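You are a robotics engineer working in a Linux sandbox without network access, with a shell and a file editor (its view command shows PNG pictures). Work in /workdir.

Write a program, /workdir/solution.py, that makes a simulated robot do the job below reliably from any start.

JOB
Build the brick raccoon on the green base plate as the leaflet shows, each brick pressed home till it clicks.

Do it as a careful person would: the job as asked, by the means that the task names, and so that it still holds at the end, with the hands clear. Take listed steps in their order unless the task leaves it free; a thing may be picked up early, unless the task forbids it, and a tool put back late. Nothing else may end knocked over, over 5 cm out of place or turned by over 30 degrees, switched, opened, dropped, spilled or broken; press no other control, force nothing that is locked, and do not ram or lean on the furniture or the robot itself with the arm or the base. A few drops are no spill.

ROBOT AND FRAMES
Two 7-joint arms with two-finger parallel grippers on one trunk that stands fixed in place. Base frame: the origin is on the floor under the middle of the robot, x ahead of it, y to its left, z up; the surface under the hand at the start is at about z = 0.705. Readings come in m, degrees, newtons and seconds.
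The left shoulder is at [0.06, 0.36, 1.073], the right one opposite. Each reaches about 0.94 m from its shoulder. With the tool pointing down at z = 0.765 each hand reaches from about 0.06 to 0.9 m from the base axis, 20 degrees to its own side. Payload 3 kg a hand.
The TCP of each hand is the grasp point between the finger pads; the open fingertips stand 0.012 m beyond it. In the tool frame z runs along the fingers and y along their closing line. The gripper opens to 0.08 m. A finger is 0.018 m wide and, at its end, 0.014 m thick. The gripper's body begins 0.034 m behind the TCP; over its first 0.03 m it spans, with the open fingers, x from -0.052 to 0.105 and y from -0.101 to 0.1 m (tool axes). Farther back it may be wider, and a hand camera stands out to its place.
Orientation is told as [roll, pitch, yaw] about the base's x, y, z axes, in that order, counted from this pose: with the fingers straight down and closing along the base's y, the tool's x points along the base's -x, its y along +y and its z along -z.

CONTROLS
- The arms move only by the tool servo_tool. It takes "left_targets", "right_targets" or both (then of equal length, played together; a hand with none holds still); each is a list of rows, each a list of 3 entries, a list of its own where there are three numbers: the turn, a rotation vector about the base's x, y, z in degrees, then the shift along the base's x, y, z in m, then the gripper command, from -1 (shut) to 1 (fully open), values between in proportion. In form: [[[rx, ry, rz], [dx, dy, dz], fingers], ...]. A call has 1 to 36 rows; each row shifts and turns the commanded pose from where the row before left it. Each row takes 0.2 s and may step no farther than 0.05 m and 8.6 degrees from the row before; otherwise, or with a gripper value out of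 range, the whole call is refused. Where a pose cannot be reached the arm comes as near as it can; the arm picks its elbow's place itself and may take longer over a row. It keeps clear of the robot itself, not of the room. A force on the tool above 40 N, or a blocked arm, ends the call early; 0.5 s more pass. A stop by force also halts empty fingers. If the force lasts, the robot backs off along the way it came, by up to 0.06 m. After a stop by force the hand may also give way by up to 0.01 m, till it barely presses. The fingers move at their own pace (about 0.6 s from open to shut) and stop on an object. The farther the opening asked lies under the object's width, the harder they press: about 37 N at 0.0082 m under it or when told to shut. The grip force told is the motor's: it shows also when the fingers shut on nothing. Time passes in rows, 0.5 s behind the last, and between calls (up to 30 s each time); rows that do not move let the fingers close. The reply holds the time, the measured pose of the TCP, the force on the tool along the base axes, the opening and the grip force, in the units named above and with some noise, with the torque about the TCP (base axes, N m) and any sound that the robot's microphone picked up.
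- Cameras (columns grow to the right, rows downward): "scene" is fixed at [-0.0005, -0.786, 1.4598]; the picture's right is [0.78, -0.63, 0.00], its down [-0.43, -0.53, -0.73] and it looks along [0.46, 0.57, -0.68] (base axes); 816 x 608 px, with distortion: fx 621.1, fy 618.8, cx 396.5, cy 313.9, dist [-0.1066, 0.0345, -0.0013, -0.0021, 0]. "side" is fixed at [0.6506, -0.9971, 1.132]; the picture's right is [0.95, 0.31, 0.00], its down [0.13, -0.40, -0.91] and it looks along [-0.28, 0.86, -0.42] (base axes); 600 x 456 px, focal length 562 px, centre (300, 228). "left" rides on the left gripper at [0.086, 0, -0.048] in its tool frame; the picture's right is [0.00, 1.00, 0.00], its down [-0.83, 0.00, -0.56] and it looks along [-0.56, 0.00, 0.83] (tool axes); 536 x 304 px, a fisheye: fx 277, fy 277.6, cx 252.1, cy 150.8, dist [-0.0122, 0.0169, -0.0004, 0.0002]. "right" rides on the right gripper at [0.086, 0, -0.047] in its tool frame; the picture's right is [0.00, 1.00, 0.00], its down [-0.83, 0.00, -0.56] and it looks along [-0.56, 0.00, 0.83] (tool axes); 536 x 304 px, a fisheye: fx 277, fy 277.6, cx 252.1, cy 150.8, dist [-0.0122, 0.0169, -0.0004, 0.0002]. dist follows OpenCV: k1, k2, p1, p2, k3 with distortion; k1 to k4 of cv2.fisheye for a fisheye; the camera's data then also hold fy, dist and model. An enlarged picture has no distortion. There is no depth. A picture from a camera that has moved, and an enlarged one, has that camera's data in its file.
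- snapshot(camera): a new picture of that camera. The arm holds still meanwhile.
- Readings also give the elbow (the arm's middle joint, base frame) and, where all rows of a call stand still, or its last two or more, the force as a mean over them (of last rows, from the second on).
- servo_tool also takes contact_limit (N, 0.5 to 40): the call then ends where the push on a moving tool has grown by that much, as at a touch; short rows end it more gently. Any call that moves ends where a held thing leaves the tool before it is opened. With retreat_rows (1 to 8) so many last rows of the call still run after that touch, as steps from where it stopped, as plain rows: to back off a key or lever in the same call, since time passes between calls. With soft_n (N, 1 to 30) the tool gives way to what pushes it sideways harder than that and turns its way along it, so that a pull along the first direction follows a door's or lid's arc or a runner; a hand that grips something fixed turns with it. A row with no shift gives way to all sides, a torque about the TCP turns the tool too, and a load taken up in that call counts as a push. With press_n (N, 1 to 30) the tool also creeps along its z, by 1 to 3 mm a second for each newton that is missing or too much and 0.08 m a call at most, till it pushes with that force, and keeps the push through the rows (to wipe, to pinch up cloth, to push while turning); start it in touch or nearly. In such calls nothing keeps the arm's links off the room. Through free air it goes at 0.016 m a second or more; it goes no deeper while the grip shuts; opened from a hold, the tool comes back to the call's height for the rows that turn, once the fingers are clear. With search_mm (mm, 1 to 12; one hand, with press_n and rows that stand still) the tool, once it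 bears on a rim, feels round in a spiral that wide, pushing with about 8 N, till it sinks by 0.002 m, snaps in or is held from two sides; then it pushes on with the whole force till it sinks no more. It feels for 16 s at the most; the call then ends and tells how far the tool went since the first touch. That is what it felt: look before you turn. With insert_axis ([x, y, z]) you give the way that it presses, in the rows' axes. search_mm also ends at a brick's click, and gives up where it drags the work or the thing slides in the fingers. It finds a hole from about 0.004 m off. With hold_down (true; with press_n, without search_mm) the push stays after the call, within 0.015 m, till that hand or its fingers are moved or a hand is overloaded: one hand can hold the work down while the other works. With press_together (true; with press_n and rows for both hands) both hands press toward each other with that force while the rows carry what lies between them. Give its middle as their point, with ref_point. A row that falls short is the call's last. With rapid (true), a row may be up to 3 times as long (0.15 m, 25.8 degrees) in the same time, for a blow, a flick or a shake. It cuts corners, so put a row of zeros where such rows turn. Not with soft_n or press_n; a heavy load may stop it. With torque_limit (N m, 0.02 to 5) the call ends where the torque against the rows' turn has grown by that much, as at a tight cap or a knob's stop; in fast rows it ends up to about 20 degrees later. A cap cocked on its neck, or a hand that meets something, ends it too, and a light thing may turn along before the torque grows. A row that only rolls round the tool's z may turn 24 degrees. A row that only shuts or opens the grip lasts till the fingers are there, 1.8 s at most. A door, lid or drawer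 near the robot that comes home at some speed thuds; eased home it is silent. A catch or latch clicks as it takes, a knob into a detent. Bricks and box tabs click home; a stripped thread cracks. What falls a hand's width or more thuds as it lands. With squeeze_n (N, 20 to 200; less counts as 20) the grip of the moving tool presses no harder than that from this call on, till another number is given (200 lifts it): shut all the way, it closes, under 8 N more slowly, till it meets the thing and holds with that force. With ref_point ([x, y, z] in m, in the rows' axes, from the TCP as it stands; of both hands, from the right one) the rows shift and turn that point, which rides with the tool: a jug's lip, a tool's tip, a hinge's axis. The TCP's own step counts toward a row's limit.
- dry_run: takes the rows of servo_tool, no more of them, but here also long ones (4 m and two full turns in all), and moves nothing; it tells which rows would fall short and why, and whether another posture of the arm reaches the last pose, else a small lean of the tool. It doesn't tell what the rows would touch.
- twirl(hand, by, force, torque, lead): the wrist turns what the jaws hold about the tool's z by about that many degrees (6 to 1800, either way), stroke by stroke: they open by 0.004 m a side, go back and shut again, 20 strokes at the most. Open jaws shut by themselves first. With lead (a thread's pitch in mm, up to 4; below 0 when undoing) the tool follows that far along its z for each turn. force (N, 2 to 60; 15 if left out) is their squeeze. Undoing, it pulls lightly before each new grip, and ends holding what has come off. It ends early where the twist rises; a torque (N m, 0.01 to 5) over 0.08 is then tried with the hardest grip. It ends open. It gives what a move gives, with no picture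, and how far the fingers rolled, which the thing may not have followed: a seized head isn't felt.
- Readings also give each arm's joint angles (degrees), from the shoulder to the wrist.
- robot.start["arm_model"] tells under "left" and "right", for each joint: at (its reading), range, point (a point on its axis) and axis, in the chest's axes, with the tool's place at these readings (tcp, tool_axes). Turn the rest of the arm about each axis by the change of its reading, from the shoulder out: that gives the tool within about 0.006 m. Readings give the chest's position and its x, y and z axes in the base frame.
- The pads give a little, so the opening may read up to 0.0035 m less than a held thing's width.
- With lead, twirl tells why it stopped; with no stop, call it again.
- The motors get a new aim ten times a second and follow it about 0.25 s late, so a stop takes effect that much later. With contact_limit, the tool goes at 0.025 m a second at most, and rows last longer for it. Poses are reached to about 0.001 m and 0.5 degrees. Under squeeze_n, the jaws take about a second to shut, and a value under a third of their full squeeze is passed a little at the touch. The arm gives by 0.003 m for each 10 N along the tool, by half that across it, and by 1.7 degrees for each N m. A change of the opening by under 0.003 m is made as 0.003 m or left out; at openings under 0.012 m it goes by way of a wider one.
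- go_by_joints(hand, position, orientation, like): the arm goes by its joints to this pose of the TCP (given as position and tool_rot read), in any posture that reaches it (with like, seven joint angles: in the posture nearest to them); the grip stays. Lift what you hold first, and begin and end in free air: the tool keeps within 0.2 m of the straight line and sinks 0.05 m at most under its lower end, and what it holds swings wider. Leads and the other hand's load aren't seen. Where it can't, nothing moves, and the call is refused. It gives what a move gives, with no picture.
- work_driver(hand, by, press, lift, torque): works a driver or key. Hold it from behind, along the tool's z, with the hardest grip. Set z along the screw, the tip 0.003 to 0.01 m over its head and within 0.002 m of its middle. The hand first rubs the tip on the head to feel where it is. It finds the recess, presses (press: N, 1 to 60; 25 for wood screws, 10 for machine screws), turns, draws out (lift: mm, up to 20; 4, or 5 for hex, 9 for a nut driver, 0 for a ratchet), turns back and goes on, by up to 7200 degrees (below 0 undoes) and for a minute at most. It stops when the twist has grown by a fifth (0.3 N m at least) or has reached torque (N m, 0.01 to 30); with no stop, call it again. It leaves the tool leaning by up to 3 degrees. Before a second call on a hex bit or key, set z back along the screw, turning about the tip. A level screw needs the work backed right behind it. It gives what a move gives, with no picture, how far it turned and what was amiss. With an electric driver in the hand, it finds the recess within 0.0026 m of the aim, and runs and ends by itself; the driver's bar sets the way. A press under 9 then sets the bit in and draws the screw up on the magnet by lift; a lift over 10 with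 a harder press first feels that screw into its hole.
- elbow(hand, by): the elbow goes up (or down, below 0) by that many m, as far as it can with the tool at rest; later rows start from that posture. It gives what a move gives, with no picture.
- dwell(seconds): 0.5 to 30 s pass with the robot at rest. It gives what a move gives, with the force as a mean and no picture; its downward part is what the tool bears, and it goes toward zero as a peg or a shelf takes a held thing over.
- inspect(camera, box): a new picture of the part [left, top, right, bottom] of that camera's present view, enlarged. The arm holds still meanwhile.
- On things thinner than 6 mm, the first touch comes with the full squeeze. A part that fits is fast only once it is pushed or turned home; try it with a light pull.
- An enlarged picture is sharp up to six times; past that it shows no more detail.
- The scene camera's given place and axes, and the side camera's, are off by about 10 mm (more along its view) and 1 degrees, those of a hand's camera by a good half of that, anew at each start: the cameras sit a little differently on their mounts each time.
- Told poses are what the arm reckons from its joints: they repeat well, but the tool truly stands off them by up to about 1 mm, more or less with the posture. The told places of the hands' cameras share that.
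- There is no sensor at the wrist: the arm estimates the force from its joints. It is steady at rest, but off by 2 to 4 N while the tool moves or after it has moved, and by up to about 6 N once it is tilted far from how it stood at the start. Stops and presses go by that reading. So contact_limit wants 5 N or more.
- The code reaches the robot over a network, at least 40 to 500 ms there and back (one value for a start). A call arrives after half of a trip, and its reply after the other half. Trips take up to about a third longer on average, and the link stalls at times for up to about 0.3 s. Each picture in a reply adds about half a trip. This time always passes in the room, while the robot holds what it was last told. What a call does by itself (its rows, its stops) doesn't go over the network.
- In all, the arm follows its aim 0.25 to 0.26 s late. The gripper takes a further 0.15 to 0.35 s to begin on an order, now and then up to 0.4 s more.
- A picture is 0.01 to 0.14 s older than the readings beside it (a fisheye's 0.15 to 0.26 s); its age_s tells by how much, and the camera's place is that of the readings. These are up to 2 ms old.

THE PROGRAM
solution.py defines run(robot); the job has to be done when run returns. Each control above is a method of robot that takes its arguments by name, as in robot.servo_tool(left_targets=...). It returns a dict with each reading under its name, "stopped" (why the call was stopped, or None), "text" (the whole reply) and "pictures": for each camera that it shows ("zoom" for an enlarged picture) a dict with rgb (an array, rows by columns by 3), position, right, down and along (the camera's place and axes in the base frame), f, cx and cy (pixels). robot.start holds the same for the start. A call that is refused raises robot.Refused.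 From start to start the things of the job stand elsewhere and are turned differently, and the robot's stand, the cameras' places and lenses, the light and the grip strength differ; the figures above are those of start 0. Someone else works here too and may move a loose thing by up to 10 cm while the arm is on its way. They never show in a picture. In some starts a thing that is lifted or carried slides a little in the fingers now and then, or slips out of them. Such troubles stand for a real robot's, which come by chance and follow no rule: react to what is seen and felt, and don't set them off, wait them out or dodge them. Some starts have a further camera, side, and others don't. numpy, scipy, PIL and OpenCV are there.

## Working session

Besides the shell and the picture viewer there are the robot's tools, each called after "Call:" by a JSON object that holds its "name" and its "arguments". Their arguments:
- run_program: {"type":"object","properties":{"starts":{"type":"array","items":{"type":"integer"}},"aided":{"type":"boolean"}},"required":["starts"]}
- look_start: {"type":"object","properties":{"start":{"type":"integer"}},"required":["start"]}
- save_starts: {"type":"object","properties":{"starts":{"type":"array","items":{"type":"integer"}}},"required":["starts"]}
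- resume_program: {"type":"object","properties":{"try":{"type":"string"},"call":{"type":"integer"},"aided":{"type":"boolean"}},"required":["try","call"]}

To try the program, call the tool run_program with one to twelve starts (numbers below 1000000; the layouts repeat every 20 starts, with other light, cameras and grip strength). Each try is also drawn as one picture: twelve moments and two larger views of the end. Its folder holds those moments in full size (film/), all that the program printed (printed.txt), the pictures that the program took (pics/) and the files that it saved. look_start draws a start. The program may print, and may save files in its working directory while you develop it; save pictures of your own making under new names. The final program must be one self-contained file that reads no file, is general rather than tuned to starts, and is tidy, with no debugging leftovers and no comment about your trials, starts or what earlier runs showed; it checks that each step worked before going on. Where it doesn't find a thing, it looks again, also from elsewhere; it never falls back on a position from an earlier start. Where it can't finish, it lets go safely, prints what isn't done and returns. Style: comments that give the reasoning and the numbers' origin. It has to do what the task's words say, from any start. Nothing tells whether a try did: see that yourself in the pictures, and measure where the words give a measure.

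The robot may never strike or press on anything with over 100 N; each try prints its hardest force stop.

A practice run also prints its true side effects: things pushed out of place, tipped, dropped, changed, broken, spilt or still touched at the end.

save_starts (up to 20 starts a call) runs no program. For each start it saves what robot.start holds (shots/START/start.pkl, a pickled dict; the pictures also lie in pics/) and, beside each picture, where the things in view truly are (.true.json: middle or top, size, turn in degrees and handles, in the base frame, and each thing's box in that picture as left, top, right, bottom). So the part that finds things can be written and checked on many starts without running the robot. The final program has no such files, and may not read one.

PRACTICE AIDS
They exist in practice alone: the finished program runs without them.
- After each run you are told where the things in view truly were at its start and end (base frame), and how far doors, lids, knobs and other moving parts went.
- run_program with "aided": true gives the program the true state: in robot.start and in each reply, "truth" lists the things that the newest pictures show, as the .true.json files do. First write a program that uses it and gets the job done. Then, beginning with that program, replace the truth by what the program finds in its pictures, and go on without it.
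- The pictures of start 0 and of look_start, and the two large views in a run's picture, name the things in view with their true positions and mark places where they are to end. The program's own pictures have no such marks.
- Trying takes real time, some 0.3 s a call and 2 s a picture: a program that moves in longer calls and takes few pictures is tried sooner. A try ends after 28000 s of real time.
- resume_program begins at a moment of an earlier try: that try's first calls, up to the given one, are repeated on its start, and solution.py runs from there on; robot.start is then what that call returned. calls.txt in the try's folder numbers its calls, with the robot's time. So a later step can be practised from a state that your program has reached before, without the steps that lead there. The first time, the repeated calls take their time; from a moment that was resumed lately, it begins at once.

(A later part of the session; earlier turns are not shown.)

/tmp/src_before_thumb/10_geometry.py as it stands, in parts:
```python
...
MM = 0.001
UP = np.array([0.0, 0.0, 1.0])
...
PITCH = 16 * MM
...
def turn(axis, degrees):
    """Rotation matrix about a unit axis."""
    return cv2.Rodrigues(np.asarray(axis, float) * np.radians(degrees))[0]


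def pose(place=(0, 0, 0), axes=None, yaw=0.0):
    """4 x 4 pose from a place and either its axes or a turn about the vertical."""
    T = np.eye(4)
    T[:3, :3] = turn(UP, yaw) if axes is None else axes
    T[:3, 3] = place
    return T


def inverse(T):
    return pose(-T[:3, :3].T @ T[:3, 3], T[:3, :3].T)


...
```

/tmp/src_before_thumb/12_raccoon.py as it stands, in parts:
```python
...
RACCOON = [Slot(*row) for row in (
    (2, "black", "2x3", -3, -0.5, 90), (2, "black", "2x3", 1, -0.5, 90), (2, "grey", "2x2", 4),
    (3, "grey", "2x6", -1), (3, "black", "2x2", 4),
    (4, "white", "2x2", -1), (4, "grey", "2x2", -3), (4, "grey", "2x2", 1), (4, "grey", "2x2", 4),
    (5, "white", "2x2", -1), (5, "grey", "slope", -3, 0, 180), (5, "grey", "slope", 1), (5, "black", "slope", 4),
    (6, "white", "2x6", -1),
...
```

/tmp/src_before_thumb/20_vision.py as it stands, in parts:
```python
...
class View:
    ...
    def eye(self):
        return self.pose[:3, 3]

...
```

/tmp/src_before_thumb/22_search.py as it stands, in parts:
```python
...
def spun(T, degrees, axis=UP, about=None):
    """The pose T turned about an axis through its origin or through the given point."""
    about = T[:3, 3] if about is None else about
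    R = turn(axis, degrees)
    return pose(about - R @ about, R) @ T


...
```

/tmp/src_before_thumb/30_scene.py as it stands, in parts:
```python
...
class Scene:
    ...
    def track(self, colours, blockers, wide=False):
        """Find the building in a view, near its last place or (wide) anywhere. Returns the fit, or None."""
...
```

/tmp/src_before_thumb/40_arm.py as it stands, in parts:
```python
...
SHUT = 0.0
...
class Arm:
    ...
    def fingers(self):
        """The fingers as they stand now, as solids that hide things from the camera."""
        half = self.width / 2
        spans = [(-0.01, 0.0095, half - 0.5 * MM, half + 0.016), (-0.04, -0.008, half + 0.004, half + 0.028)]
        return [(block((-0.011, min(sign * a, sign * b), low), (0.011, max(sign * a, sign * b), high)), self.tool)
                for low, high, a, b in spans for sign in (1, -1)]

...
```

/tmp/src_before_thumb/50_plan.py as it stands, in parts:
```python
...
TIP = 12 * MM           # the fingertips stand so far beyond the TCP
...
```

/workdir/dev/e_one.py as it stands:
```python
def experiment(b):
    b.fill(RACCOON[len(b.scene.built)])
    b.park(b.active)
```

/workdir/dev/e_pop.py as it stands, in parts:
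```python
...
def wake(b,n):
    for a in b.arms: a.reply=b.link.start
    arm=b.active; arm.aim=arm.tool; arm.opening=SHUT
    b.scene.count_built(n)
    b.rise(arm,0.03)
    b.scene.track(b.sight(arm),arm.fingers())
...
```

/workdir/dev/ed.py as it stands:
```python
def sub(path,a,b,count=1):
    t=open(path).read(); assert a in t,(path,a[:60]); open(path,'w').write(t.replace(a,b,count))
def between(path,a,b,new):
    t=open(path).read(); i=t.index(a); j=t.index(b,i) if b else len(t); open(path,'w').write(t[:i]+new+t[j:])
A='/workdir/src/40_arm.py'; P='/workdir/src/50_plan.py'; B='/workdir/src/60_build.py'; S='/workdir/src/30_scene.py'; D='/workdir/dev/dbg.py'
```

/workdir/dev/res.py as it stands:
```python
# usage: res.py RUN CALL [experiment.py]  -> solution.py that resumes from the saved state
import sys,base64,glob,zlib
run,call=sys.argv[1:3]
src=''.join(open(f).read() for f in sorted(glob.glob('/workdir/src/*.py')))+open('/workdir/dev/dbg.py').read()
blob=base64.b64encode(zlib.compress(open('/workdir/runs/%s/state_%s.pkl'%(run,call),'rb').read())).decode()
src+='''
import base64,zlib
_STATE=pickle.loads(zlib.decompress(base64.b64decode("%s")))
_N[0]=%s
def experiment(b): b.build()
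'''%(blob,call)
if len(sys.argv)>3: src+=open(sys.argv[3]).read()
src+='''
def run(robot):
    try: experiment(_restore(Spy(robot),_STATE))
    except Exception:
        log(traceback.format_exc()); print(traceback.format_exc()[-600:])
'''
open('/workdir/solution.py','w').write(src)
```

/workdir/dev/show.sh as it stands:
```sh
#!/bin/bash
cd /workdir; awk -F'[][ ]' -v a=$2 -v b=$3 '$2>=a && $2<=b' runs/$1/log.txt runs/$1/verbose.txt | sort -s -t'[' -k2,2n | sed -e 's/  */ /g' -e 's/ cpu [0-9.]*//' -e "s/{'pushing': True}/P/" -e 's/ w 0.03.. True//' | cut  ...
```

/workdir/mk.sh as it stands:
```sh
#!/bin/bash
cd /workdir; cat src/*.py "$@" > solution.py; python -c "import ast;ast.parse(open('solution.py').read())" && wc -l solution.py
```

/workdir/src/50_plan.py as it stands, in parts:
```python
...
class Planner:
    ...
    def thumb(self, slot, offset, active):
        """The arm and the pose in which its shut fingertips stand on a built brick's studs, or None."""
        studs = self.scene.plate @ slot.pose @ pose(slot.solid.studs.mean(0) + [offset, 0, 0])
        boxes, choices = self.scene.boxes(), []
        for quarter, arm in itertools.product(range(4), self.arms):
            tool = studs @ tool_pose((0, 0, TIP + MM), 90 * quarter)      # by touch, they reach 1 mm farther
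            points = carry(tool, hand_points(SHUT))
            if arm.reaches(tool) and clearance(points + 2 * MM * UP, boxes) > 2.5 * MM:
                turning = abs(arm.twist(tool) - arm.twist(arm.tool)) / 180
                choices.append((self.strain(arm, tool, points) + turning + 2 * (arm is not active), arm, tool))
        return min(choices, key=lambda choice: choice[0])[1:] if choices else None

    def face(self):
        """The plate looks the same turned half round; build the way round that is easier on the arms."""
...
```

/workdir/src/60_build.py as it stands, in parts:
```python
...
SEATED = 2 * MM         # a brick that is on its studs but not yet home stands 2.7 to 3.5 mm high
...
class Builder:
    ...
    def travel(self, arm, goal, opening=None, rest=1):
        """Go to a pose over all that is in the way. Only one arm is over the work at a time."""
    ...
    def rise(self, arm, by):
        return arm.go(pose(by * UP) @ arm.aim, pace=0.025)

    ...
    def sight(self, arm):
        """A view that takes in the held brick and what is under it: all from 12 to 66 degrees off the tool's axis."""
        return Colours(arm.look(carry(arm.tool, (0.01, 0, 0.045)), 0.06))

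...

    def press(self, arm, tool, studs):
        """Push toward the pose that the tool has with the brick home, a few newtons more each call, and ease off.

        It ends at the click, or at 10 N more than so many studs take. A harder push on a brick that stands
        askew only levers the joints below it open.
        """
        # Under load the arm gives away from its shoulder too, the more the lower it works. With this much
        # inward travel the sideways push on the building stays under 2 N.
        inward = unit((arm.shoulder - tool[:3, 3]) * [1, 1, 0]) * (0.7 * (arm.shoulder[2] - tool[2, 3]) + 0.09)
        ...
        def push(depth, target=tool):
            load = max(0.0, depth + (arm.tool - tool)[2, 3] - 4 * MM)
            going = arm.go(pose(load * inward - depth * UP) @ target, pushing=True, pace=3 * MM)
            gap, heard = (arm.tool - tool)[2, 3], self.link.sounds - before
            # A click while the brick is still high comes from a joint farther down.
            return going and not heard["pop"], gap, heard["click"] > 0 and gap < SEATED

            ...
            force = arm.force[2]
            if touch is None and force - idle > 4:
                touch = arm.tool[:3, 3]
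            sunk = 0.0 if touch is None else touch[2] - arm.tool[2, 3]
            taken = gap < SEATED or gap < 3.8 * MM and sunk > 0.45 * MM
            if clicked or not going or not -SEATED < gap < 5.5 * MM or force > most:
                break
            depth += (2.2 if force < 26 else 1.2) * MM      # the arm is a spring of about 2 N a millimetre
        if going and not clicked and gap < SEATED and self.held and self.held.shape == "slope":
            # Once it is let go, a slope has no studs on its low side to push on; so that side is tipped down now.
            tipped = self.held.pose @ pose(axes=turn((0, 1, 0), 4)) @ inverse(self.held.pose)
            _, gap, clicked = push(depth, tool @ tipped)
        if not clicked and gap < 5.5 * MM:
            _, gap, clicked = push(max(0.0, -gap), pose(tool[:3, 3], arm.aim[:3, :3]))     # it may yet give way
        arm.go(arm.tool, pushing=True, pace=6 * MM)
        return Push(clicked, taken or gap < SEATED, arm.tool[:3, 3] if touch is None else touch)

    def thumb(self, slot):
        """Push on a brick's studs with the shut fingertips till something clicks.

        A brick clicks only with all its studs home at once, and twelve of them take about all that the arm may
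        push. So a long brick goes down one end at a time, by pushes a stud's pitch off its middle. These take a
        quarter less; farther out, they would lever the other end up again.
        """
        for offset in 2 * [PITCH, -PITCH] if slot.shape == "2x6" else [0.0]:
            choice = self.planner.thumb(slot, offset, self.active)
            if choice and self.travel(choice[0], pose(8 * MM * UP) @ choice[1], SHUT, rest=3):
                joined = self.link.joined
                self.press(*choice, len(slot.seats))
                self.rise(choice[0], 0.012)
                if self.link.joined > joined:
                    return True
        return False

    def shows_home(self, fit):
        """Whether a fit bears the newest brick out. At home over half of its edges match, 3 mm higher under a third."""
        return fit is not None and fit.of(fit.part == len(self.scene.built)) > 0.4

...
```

```bash
cd /workdir && python - <<'EOF'
import sys; sys.path.insert(0,'dev')
from ed import *
sub(B,'''        if going and not clicked and gap < SEATED and self.held and self.held.shape == "slope":
            # Once it is let go, a slope has no studs on its low side to push on; so that side is tipped down now.
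            tipped = self.held.pose @ pose(axes=turn((0, 1, 0), 4)) @ inverse(self.held.pose)
            _, gap, clicked = push(depth, tool @ tipped)
''','''        for tilt in self.tilts():
            if going and not clicked and gap < SEATED:
                going, gap, clicked = push(depth, tool @ tilt)
''')
sub(B,'''    def press(self, arm, tool, studs):''','''    def tilts(self):
        """Turns of the tool, in its own frame, that follow a push which brought a brick down without a click."""
        if not self.held:
            # Under load the hand leans by up to 0.9 degrees, which leaves one row of studs a hair high.
            # So the fingertips rock to each side.
            return [spun(np.eye(4), angle, axis, (0, 0, TIP)) for axis in np.eye(3)[:2] for angle in (2, -2)]
        # Once it is let go, a slope has no studs on its low side to push on; so that side is tipped down now.
        tipped = self.held.pose @ pose(axes=turn((0, 1, 0), 4)) @ inverse(self.held.pose)
        return [tipped] if self.held.shape == "slope" else []

    def press(self, arm, tool, studs):''')
EOF
grep -n "def spun" -A6 src/10_geometry.py
cat dev/e_push.py > dev/e_pop.py && cat >> dev/e_pop.py <<'EOF'
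def experiment(b):
    b.active=b.arms[1]
    wake(b,18)
    b.thumb(RACCOON[17])
EOF
python dev/res.py 042_start314 461 dev/e_pop.py
```

```text
(no output)
```

Call:
{"name": "resume_program", "arguments": {"try": "042_start314", "call": 604}}

```text
start 314: the program ran to its end; ended at 1208 s after 85 calls; force stops 0; side effects: none; picture: runs/048_start314/film.png
truly, at the start (base frame, m): green base plate middle [0.74, -0.028, 0.71], turned 123.0 degrees; black two-by-three brick middle [0.74, -0.303, 0.722], turned -91.0 degrees; black two-by-three brick middle [0.675, -0.446, 0.722], turned -171.0 degrees; grey two-by-two brick middle [0.679, 0.221, 0.722], turned 87.0 degrees; grey two-by-six brick middle [0.593, -0.282, 0.722], turned 69.0 degrees; black two-by-two brick middle [0.602, 0.159, 0.722], turned -116.0 degrees; grey two-by-two brick middle [0.533, 0.288, 0.717], turned 48.0 degrees; white two-by-two brick middle [0.729, -0.551, 0.717], turned -126.0 degrees; grey two-by-two brick middle [0.531, 0.055, 0.717], turned -68.0 degrees; grey two-by-two brick middle [0.612, -0.126, 0.717], turned -47.0 degrees; grey two-by-two sloped brick middle [0.609, 0.463, 0.717], turned 35.0 degrees; white two-by-two brick middle [0.609, 0.24, 0.722], turned -37.0 degrees; grey two-by-two sloped brick middle [0.578, -0.571, 0.717], turned 150.0 degrees; black two-by-two sloped brick middle [0.673, -0.359, 0.722], turned 94.0 degrees; white two-by-six brick middle [0.742, 0.191, 0.722], turned -89.0 degrees; black two-by-two brick middle [0.745, -0.445, 0.722], turned 127.0 degrees
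truly, at the end (base frame, m): green base plate middle [0.747, -0.018, 0.71], turned 124.0 degrees; black two-by-three brick middle [0.749, -0.036, 0.723], turned -146.0 degrees; black two-by-three brick middle [0.714, 0.018, 0.723], turned -146.0 degrees; grey two-by-two brick middle [0.783, -0.071, 0.762], turned -146.0 degrees; grey two-by-six brick middle [0.738, -0.005, 0.838], turned 124.0 degrees; black two-by-two brick middle [0.72, 0.022, 0.819], turned -146.0 degrees; grey two-by-two brick middle [0.738, -0.005, 0.819], turned -56.0 degrees; white two-by-two brick middle [0.738, -0.005, 0.761], turned -146.0 degrees; grey two-by-two brick middle [0.72, 0.022, 0.761], turned -146.0 degrees; grey two-by-two brick middle [0.783, -0.071, 0.723], turned 34.0 degrees; grey two-by-two sloped brick middle [0.72, 0.022, 0.781], turned 124.0 degrees; white two-by-two brick middle [0.738, -0.005, 0.781], turned -56.0 degrees; grey two-by-two sloped brick middle [0.756, -0.031, 0.781], turned -56.0 degrees; black two-by-two sloped brick middle [0.782, -0.071, 0.781], turned -56.0 degrees; white two-by-six brick middle [0.738, -0.005, 0.8], turned -56.0 degrees; black two-by-two brick middle [0.783, -0.071, 0.742], turned -56.0 degrees
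```

```bash
cd /workdir && grep "PUSH\|PRESS\|NO WAY\|heard\|Error\|stop\|touch\|THUMB" runs/048_start314/log.txt | cut -c1-220; dev/show.sh 048_start314 474 486 170
```

```text
[483 1122s]   PRESS False taken None at (0.2 -0.6) 0.0|1 -1.0|3 -1.1|7 -1.1|11 -1.1|15 -1.1|17 -1.1|20 -1.1|22 -1.1|26 -1.1|28 -1.2|30 -1.2|32 -1.2|33 -0.9|34 -1.1|33 -1.3|33 -1.2|33 -1.3|2 -1.2|1 drift (0.6 0.5)
[504 1150s]   PRESS False taken None at (0.2 0.3) -0.1|2 -1.2|2 -1.2|6 -1.2|10 -1.2|12 -1.3|15 -1.3|19 -1.3|23 -1.3|25 -1.3|27 -1.3|29 -1.3|32 -1.3|34 -1.0|35 -1.1|36 -1.4|35 -0.9|34 -1.0|2 -1.0|1 drift (0.1 1.3)
[524 1178s]   PRESS False taken None at (-0.7 0.5) 0.1|3 -1.2|5 -1.3|8 -1.3|11 -1.3|14 -1.3|17 -1.3|22 -1.3|24 -1.3|27 -1.3|28 -1.3|30 -1.3|33 -1.1|32 -1.1|32 -1.3|30 -0.8|31 -0.9|1 -1.0|1 drift (0.4 2.8)
[545 1206s]   PRESS False taken None at (-0.5 0.2) -0.4|2 -1.2|5 -1.2|9 -1.2|11 -1.3|14 -1.3|18 -1.3|22 -1.3|24 -1.3|27 -1.3|28 -1.3|31 -1.3|33 -1.3|35 -1.0|33 -1.1|34 -1.3|34 -1.0|34 -1.1|3 -0.9|2 drift (-1.0 1.7)
[546 1208s]   THUMB step 8: grey 2x6 at stud -1 False
[474 1109s] right 2 P tool [747.6 -21.8 862.5] aim-tool [ -2.99 -0.79 -17.7 ] [-0.26 0.55 -0.08] F [-1.5 -1.4 28.3] w 0.0 True J 17
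[475 1110s] right 2 P tool [747.6 -21.8 862.4] aim-tool [ -3.25 -0.92 -18.8 ] [-0.26 0.55 -0.08] F [-2.4 -1.5 30.1] w 0.0 True J 17
[476 1112s] right 2 P tool [747.7 -21.8 862.4] aim-tool [ -3.58 -1.03 -20. ] [-0.26 0.55 -0.08] F [-2.8 -1.9 31.5] w 0.0 True J 17
[477 1113s] right 2 P tool [747.7 -21.8 862.4] aim-tool [ -3.84 -1.16 -21.2 ] [-0.31 0.63 -0.08] F [-3.9 -2.3 33.2] w 0.0 True J 17
[478 1114s] right 2 P tool [747.5 -21.5 862.7] aim-tool [ -3.87 -1.11 -21.51] [-0.56 0.47 -0.09] F [-1.8 -2.9 34.4] w 0.0 True J 17
[479 1115s] right 2 P tool [747.9 -22. 862.5] aim-tool [ -3.86 -1.34 -21.31] [ 0.21 1.11 -0.08] F [-2.3 -1.1 32.7] w 0.0 True J 17
[480 1117s] right 2 P tool [747.9 -21.6 862.3] aim-tool [ -3.71 -1.13 -21.11] [-0.71 1.21 -0.09] F [-0.7 -1.7 32.7] w 0.0 True J 17
[481 1118s] right 2 P tool [746.9 -22.1 862.4] aim-tool [ -3.36 -1.08 -21.21] [-0.29 0.77 -0.08] F [-2.5 -1.2 33.2] w 0.0 True J 17
[482 1120s] right 9 P tool [746.6 -21.4 862.3] aim-tool [0.91 0.24 0.1 ] [ 0.08 0.06 -0.08] F [-1.2 0.5 2.1] w 0.0 True J 17
[483 1122s] PRESS False taken None at (0.2 -0.6) 0.0|1 -1.0|3 -1.1|7 -1.1|11 -1.1|15 -1.1|17 -1.1|20 -1.1|22 -1.1|26 -1.1|28 -1.2|30 -1.2|32 -1.2|33 -0.9|34 -1.1|33 -1.3|
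[483 1122s] right 2 P tool [746.7 -21.1 862.4] aim-tool [-0.1 -0.3 -0.1] [-0.06 0.08 0. ] F [-1.3 1.2 1.2] w 0.0 True J 17
[484 1123s] right 2 {} tool [746.6 -21.3 874.2] aim-tool [ 0. -0.06 0.06] [0.02 0.09 0. ] F [-2.4 -0.8 0.6] w 0.0 True J 17
[485 1125s] right 6 {} tool [729.1 5.4 872.3] aim-tool [ 0.27 -0.06 -0.46] [ 0.13 -0.07 -0.06] F [-1.9 0. 0.7] w 0.0 True J 17
[486 1127s] right 4 P tool [728.1 5. 863.5] aim-tool [ 0.44 -0.23 0.1 ] [ 0.25 -0.19 -0.09] F [0.1 0.6 2. ] w 0.0 True J 17
```

```bash
cd /workdir && python dev/res.py 042_start314 461 dev/e_one.py
```

```text
(no output)
```

Call:
{"name": "resume_program", "arguments": {"try": "042_start314", "call": 461}}

```text
start 314: the program ran to its end; ended at 984 s after 71 calls; force stops 0; side effects: none; picture: runs/049_start314/film.png
truly, at the start (base frame, m): green base plate middle [0.74, -0.028, 0.71], turned 123.0 degrees; black two-by-three brick middle [0.74, -0.303, 0.722], turned -91.0 degrees; black two-by-three brick middle [0.675, -0.446, 0.722], turned -171.0 degrees; grey two-by-two brick middle [0.679, 0.221, 0.722], turned 87.0 degrees; grey two-by-six brick middle [0.593, -0.282, 0.722], turned 69.0 degrees; black two-by-two brick middle [0.602, 0.159, 0.722], turned -116.0 degrees; grey two-by-two brick middle [0.533, 0.288, 0.717], turned 48.0 degrees; white two-by-two brick middle [0.729, -0.551, 0.717], turned -126.0 degrees; grey two-by-two brick middle [0.531, 0.055, 0.717], turned -68.0 degrees; grey two-by-two brick middle [0.612, -0.126, 0.717], turned -47.0 degrees; grey two-by-two sloped brick middle [0.609, 0.463, 0.717], turned 35.0 degrees; white two-by-two brick middle [0.609, 0.24, 0.722], turned -37.0 degrees; grey two-by-two sloped brick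 middle [0.578, -0.571, 0.717], turned 150.0 degrees; black two-by-two sloped brick middle [0.673, -0.359, 0.722], turned 94.0 degrees; white two-by-six brick middle [0.742, 0.191, 0.722], turned -89.0 degrees; black two-by-two brick middle [0.745, -0.445, 0.722], turned 127.0 degrees
truly, at the end (base frame, m): green base plate middle [0.745, -0.021, 0.71], turned 124.0 degrees; black two-by-three brick middle [0.748, -0.038, 0.723], turned -146.0 degrees; black two-by-three brick middle [0.712, 0.015, 0.723], turned -146.0 degrees; grey two-by-two brick middle [0.781, -0.074, 0.762], turned -146.0 degrees; grey two-by-six brick middle [0.737, -0.007, 0.838], turned 124.0 degrees; black two-by-two brick middle [0.719, 0.019, 0.819], turned -146.0 degrees; grey two-by-two brick middle [0.737, -0.007, 0.819], turned -56.0 degrees; white two-by-two brick middle [0.736, -0.007, 0.761], turned -146.0 degrees; grey two-by-two brick middle [0.719, 0.019, 0.761], turned -146.0 degrees; grey two-by-two brick middle [0.781, -0.074, 0.723], turned 34.0 degrees; grey two-by-two sloped brick middle [0.719, 0.019, 0.781], turned 124.0 degrees; white two-by-two brick middle [0.737, -0.007, 0.781], turned -56.0 degrees; grey two-by-two sloped brick middle [0.754, -0.034, 0.781], turned -56.0 degrees; black two-by-two sloped brick middle [0.781, -0.074, 0.781], turned -56.0 degrees; white two-by-six brick middle [0.737, -0.007, 0.8], turned -56.0 degrees; black two-by-two brick middle [0.781, -0.074, 0.742], turned -56.0 degrees
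```

```bash
cd /workdir && grep "PRESS\|heard\|Error\|stop\|finish" runs/049_start314/log.txt | cut -c1-240
```

```text
[488 921s]   PRESS False taken 2x6 at (0.1 -0.2) 3.2|6 3.1|9 3.0|12 2.8|16 2.8|19 2.7|21 2.4|26 2.4|28 2.3|29 2.3|30 2.3|32 2.2|34 2.5|6 2.4|2 drift (-1.4 -0.6)
[511 953s]   PRESS False taken None at (-0.5 0.7) 1.3|6 1.3|9 1.3|12 1.3|15 1.3|18 1.3|21 1.2|25 1.1|29 1.0|30 0.0|29 0.0|32 0.0|33 0.0|34 0.2|33 -0.3|33 -0.2|32 -0.5|32 -0.6|3 -0.4|2 drift (-2.2 -0.3)
[529 977s]   PRESS True taken None at (-0.6 -0.2) 0.7|4 0.4|5 0.4|10 0.4|13 0.4|15 0.4|18 -0.8|20 -0.9|24 -1.1|27 -1.1|30 -1.1|32 -1.1|32 -1.1|34 -0.8|35 -1.2|32 -1.4|3 drift (-2.1 -0.9)
[531 978s]   finish True joined 18 built 18 
```

```bash
cd /workdir && cat src/30_scene.py; grep -n "def spun" -A6 src/*.py
```

```text
# ---- What is known about the table

CLUTTER_HEIGHT = 0.27   # taken for all other things on the table: the top of the leaflet, the tallest of them


def box_of(solid, T):
    """The upright box round a solid: x, y, heading (radians), half length, half width and the height of its top."""
    points = carry(T, solid.hull)
    middle, length, width, heading = box_round(points)
    return (*middle, np.radians(heading), length / 2, width / 2, points[:, 2].max())


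def level_gaps(points, boxes):
    """How far each point is outside each box, seen from above."""
    dx, dy = (points[:, None, k] - boxes[:, k] for k in (0, 1))
    c, s = np.cos(boxes[:, 2]), np.sin(boxes[:, 2])
    return np.maximum(np.abs(dx * c + dy * s) - boxes[:, 3], np.abs(dy * c - dx * s) - boxes[:, 4])


def clearance(points, boxes):
    """The least room between the points and the boxes, beside or above them."""
    if not len(boxes):
        return np.inf
    return float(np.maximum(level_gaps(points, boxes), points[:, None, 2] - boxes[:, 5]).min())


class Scene:
    """All that is known about the table: the plate with what is built on it, the loose bricks and the obstacles."""

    def __init__(self, plate):
        self.plate, self.table = plate, plate[2, 3]
        self.trays, self.loose, self.built = [], [], []
        self.clutter = np.zeros((0, 6))
        self.model = MODELS["plate"]

    def parts(self, slots=None):
        """The plate and the bricks on it as solids with their poses in the base frame."""
        slots = self.built if slots is None else slots
        return [(SHAPES["plate"], self.plate)] + [(slot.solid, self.plate @ slot.pose) for slot in slots]

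    def count_built(self, count):
        """Take the leaflet's first so many bricks as built."""
        self.built = RACCOON[:count]
        self.model = Model([(SHAPES["plate"], np.eye(4))] + [(slot.solid, slot.pose) for slot in self.built])
        self.name_colours()

    def floor_at(self, point):
        in_tray = any((np.abs(carry(inverse(T), point)[:2]) < TRAY_HALF).all() for T in self.trays)
        return self.table + TRAY_FLOOR * in_tray

    def rims(self):
        """The trays' rims as boxes, with 1 mm more each side for how well they are known."""
        boxes = []
        for T, axis, sign in itertools.product(self.trays, (0, 1), (1, -1)):
            middle = T[:2, 3] + sign * TRAY_HALF[axis] * T[:2, axis]
            boxes.append((*middle, np.radians(yaw_of(T) + 90 * axis), RIM_WIDTH / 2 + MM,
                          TRAY_HALF[1 - axis] + RIM_WIDTH / 2, self.table + RIM_HEIGHT))
        return boxes

    def floors(self):
        """The table's top and the trays' floors as boxes."""
        trays = [(*T[:2, 3], np.radians(yaw_of(T)), *TRAY_HALF, self.table + TRAY_FLOOR) for T in self.trays]
        return np.array(trays + [(0, 0, 0, 2, 2, self.table)])

    def boxes(self, loose=None, slots=None):
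        """Boxes round the rims, the building and the loose bricks: all as they are, or only those given."""
        bricks = [brick.part for brick in (self.loose if loose is None else loose)]
        return np.array(self.rims() + [box_of(*part) for part in self.parts(slots) + bricks])

    def set_clutter(self, cells):
        boxes = [(x, y, 0, CELL / 2, CELL / 2, self.table + CLUTTER_HEIGHT) for x, y, _ in cells]
        self.clutter = np.array(boxes).reshape(-1, 6)

    def work_area(self, points, margin=0.0):
        """Which points lie in the strip of the table that the trays and the plate take up, grown by the margin."""
        rows = [T[0, 3] + sign * TRAY_HALF[0] for T in self.trays for sign in (1, -1)]
        rows += [self.plate[0, 3] + reach for reach in ((-0.05, 0.05) if self.trays else (-0.2, 0.1))]
        return (points[..., 0] > min(rows) - margin) & (points[..., 0] < max(rows) + margin)

    def notice(self, colours, fingers, wanted):
        """Bring the loose bricks up to date from a view. Returns those seen in it and the unexplained patches."""
        view = colours.view
        for brick in list(self.loose):
            inside = silhouette(view, brick.solid, brick.pose, -3 * MM, upper=True)
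            if view.shows(view.project(brick.middle), 10) and inside.any() and colours.wood[inside].mean() > 0.5:
                self.loose.remove(brick)
        blockers = self.parts() + fingers + [brick.part for brick in self.loose if brick.stray]
        found, patches = find_bricks(colours, self.floor_at, wanted, blockers, self.loose)
        seen = []
        for brick in found:
            known = [other for other in self.loose if brick.overlaps(other)]
            if known and brick.grain > 0.7 * known[0].grain and brick.quality < known[0].quality - 0.08:
                # A poorer sight than the one before tells only about the colour.
                if known[0].shape == brick.shape:
                    known[0].shades += brick.shades
                continue
            if known and known[0].shape == brick.shape:
                brick.shades += known[0].shades
            self.loose = [other for other in self.loose if other not in known] + [brick]
            seen.append(brick)
        self.name_colours()
        return seen, patches

    def find_fallen(self, sights, point):
        """Add the missing bricks that views from all round a point show, whichever way up; returns them."""
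        found = []
        for _ in self.missing():
            sure = [brick for brick in self.loose if brick.quality > 0.66 or brick in found]
            known = self.parts() + [brick.part for brick in sure if norm(brick.middle - point) < 0.25]
            bricks = [AllRound(sights, point, known, colour).find(shape, self.table)
                      for colour, shape in self.missing()]
            brick = max(filter(None, bricks), key=lambda brick: brick.quality, default=None)
            if brick is None:
                break
            floor, feet = self.floor_at(brick.middle), brick.solid.corners[brick.solid.corners[:, 2] < MM]
            brick.stray = np.abs(carry(brick.pose, feet)[:, 2] - floor).max() > 2 * MM
            if not brick.stray:
                brick.pose = pose(np.append(brick.pose[:2, 3], floor), yaw=yaw_of(brick.pose))
            self.loose = [other for other in self.loose if not other.overlaps(brick)] + [brick]
            self.name_colours()
            found.append(brick)
        return found

    def hiding_places(self):
        """Places on the plate and on the building, where a fallen brick doesn't stand out from above."""
        beside = list(itertools.product((-0.045, 0.045), (-0.04, 0.04), [0]))
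        places = carry(self.plate, [(x, 0, 0) for x in (-0.05, 0.0, 0.05)] + beside)
        boxes = np.array([box_of(*part) for part in self.parts()])
        places[:, 2] = np.where(level_gaps(places, boxes) < 5 * MM, boxes[:, 5], self.table).max(1) + 0.012
        return list(places)

    def name_colours(self):
        """Deal out the colours that are still wanted of each shape by the bricks' brightness."""
        for shape in QUARTERS:
            bricks = [brick for brick in self.loose if brick.shape == shape]
            wanted = [slot.colour for slot in RACCOON if slot.shape == shape and slot not in self.built]
            for brick in bricks:
                brick.colour = None
            if bricks and wanted:
                costs = np.array([[brick.unlikeness(colour) ** 2 for colour in wanted] for brick in bricks])
                for row, column in zip(*linear_sum_assignment(costs)):
                    bricks[row].colour = wanted[column] if costs[row, column] < 0.27 ** 2 else None

    def missing(self):
        """Colour and shape of each brick that is still to be built and hasn't been found."""
        wanted = collections.Counter((slot.colour, slot.shape) for slot in RACCOON[len(self.built):])
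        return list((wanted - collections.Counter((brick.colour, brick.shape) for brick in self.loose)).elements())

    def borders_agree(self, colours, plate, blockers):
        """Whether the plate ends where this pose puts its sides; the studs alone fit a whole pitch off too.

        Just inside there must be no wood (green may be lost in a lamp's glare), and just outside no green.
        """
        view, half = colours.view, SHAPES["plate"].high
        solids = [(slot.solid, plate @ slot.pose) for slot in self.built] + blockers
        strips = (-4 * MM, colours.wood), (13 * MM, colours.green)
        for axis, sign, (outward, wrong) in itertools.product((0, 1), (1, -1), strips):
            points = np.full((15, 3), PLATE_HEIGHT)
            points[:, axis] = sign * (half[axis] + outward)
            points[:, 1 - axis] = np.linspace(-0.85, 0.85, 15) * half[1 - axis]
            points = carry(plate, points)
            points = points[view.shows(view.project(points), 4)]
            for solid, T in solids:
                points = points[~solid.hides(carry(inverse(T), points), carry(inverse(T), view.eye), 3 * MM)]
            if len(points) >= 4 and colours.at(wrong, points).mean() > 0.6:
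                return False
        return True

    def track(self, colours, blockers, wide=False):
        """Find the building in a view, near its last place or (wide) anywhere. Returns the fit, or None."""
        view = colours.view
        blockers = blockers + [brick.part for brick in self.loose if norm(brick.middle - self.plate[:3, 3]) < 0.15]
        starts, shifts = [spun(self.plate, a) for a in (0, -2, 2, -4, 4)], lattice(9 * MM, 9 * MM)
        if wide:
            rows, columns = np.nonzero(colours.green)
            green = view.on_level(np.stack([columns, rows], 1), self.table + PLATE_HEIGHT)
            green = green[(np.linalg.norm(green - self.plate[:3, 3], axis=1) < 0.2) & self.work_area(green, 0.08)]
            if len(green) < 200:
                return None
            middle = pose(np.append(np.median(green[:, :2], 0), self.table), self.plate[:3, :3])
            starts, shifts = [spun(middle, a) for a in range(-90, 90, 3)], lattice(0.04, 0.04, step=2 * MM)
        maps = EdgeMaps(view, carry(self.plate, self.model.middle))
        freedom, best = [4 * MM, 4 * MM, MM, 0.3, 0.3, 3], None
        for _, start in maps.best(self.model, starts, shifts, 2 + 3 * wide, blockers):
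            fit = fit_model(self.model, start, [view], freedom, reach=2 * MM, blockers=blockers)
            if fit.quality > (best.quality if best else 0.5) and self.borders_agree(colours, fit.pose, blockers):
                best = fit
        if best:
            self.plate = pose(np.append(best.pose[:2, 3], self.table), yaw=yaw_of(best.pose))
        return best

    def find_again(self, colours, blockers):
        """Find the building in a view from above, in which it may have been moved."""
        return self.track(colours, blockers) or self.track(colours, blockers, wide=True)
src/22_search.py:58:def spun(T, degrees, axis=UP, about=None):
src/22_search.py-59-    """The pose T turned about an axis through its origin or through the given point."""
src/22_search.py-60-    about = T[:3, 3] if about is None else about
src/22_search.py-61-    R = turn(axis, degrees)
src/22_search.py-62-    return pose(about - R @ about, R) @ T
src/22_search.py-63-
src/22_search.py-64-
```

```bash
cd /workdir && python - <<'EOF'
import sys; sys.path.insert(0,'dev')
from ed import *
sub(B,'''        for tilt in self.tilts():
            if going and not clicked and gap < SEATED:
''','''        for tilt in self.tilts(gap):
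            if going and not clicked:
''')
between(B,'    def tilts(self):','    def press(self','''    def tilts(self, gap):
        """Turns of the tool, in its own frame, to follow a push that has ended this high without a click."""
        if not self.held:
            # Under load the hand leans by up to 0.9 degrees, which can leave a row of studs a hair high.
            # So the fingertips rock to each side.
            return [spun(np.eye(4), angle, axis, TIP * UP) for axis in np.eye(3)[:2] for angle in (2, -2)]
        if self.held.shape == "slope" and gap < SEATED:
            # Once it is let go, a slope has no studs on its low side to push on; so that side is tipped down now.
            return [self.held.pose @ pose(axes=turn((0, 1, 0), 4)) @ inverse(self.held.pose)]
        return []

''')
between(B,'''        A brick clicks only with all its studs home at once''','''    def shows_home''','''        A brick clicks only with all its studs home at once, and twelve of them take about all that the arm may
        push. So a long brick goes down an end at a time, by pushes one pitch off its middle, which take a quarter
        less. Farther out they would lever the other end up, or a joint below it.
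        """
        for offset in (PITCH, -PITCH, 0.0) if slot.shape == "2x6" else (0.0,):
            arm, tool = self.planner.thumb(slot, offset, self.active)
            if arm and self.travel(arm, pose(8 * MM * UP) @ tool, SHUT, rest=3):
                joined = self.link.joined
                self.press(arm, tool, len(slot.seats))
                self.rise(arm, 0.012)
                if self.link.joined > joined:
                    return True
                self.scene.track(self.sight(arm), arm.fingers())    # the plate creeps by up to 2 mm a push
        return False

''')
sub(P,'''stand on a built brick's studs, or None."""''','''stand on a built brick's studs; both None if none do."""''')
sub(P,'''[1:] if choices else None

    def face''','''[1:] if choices else (None, None)

    def face''')
EOF
awk 'length>120' src/*.py; ./mk.sh dev/dbg.py
```

```text
2369 solution.py
```

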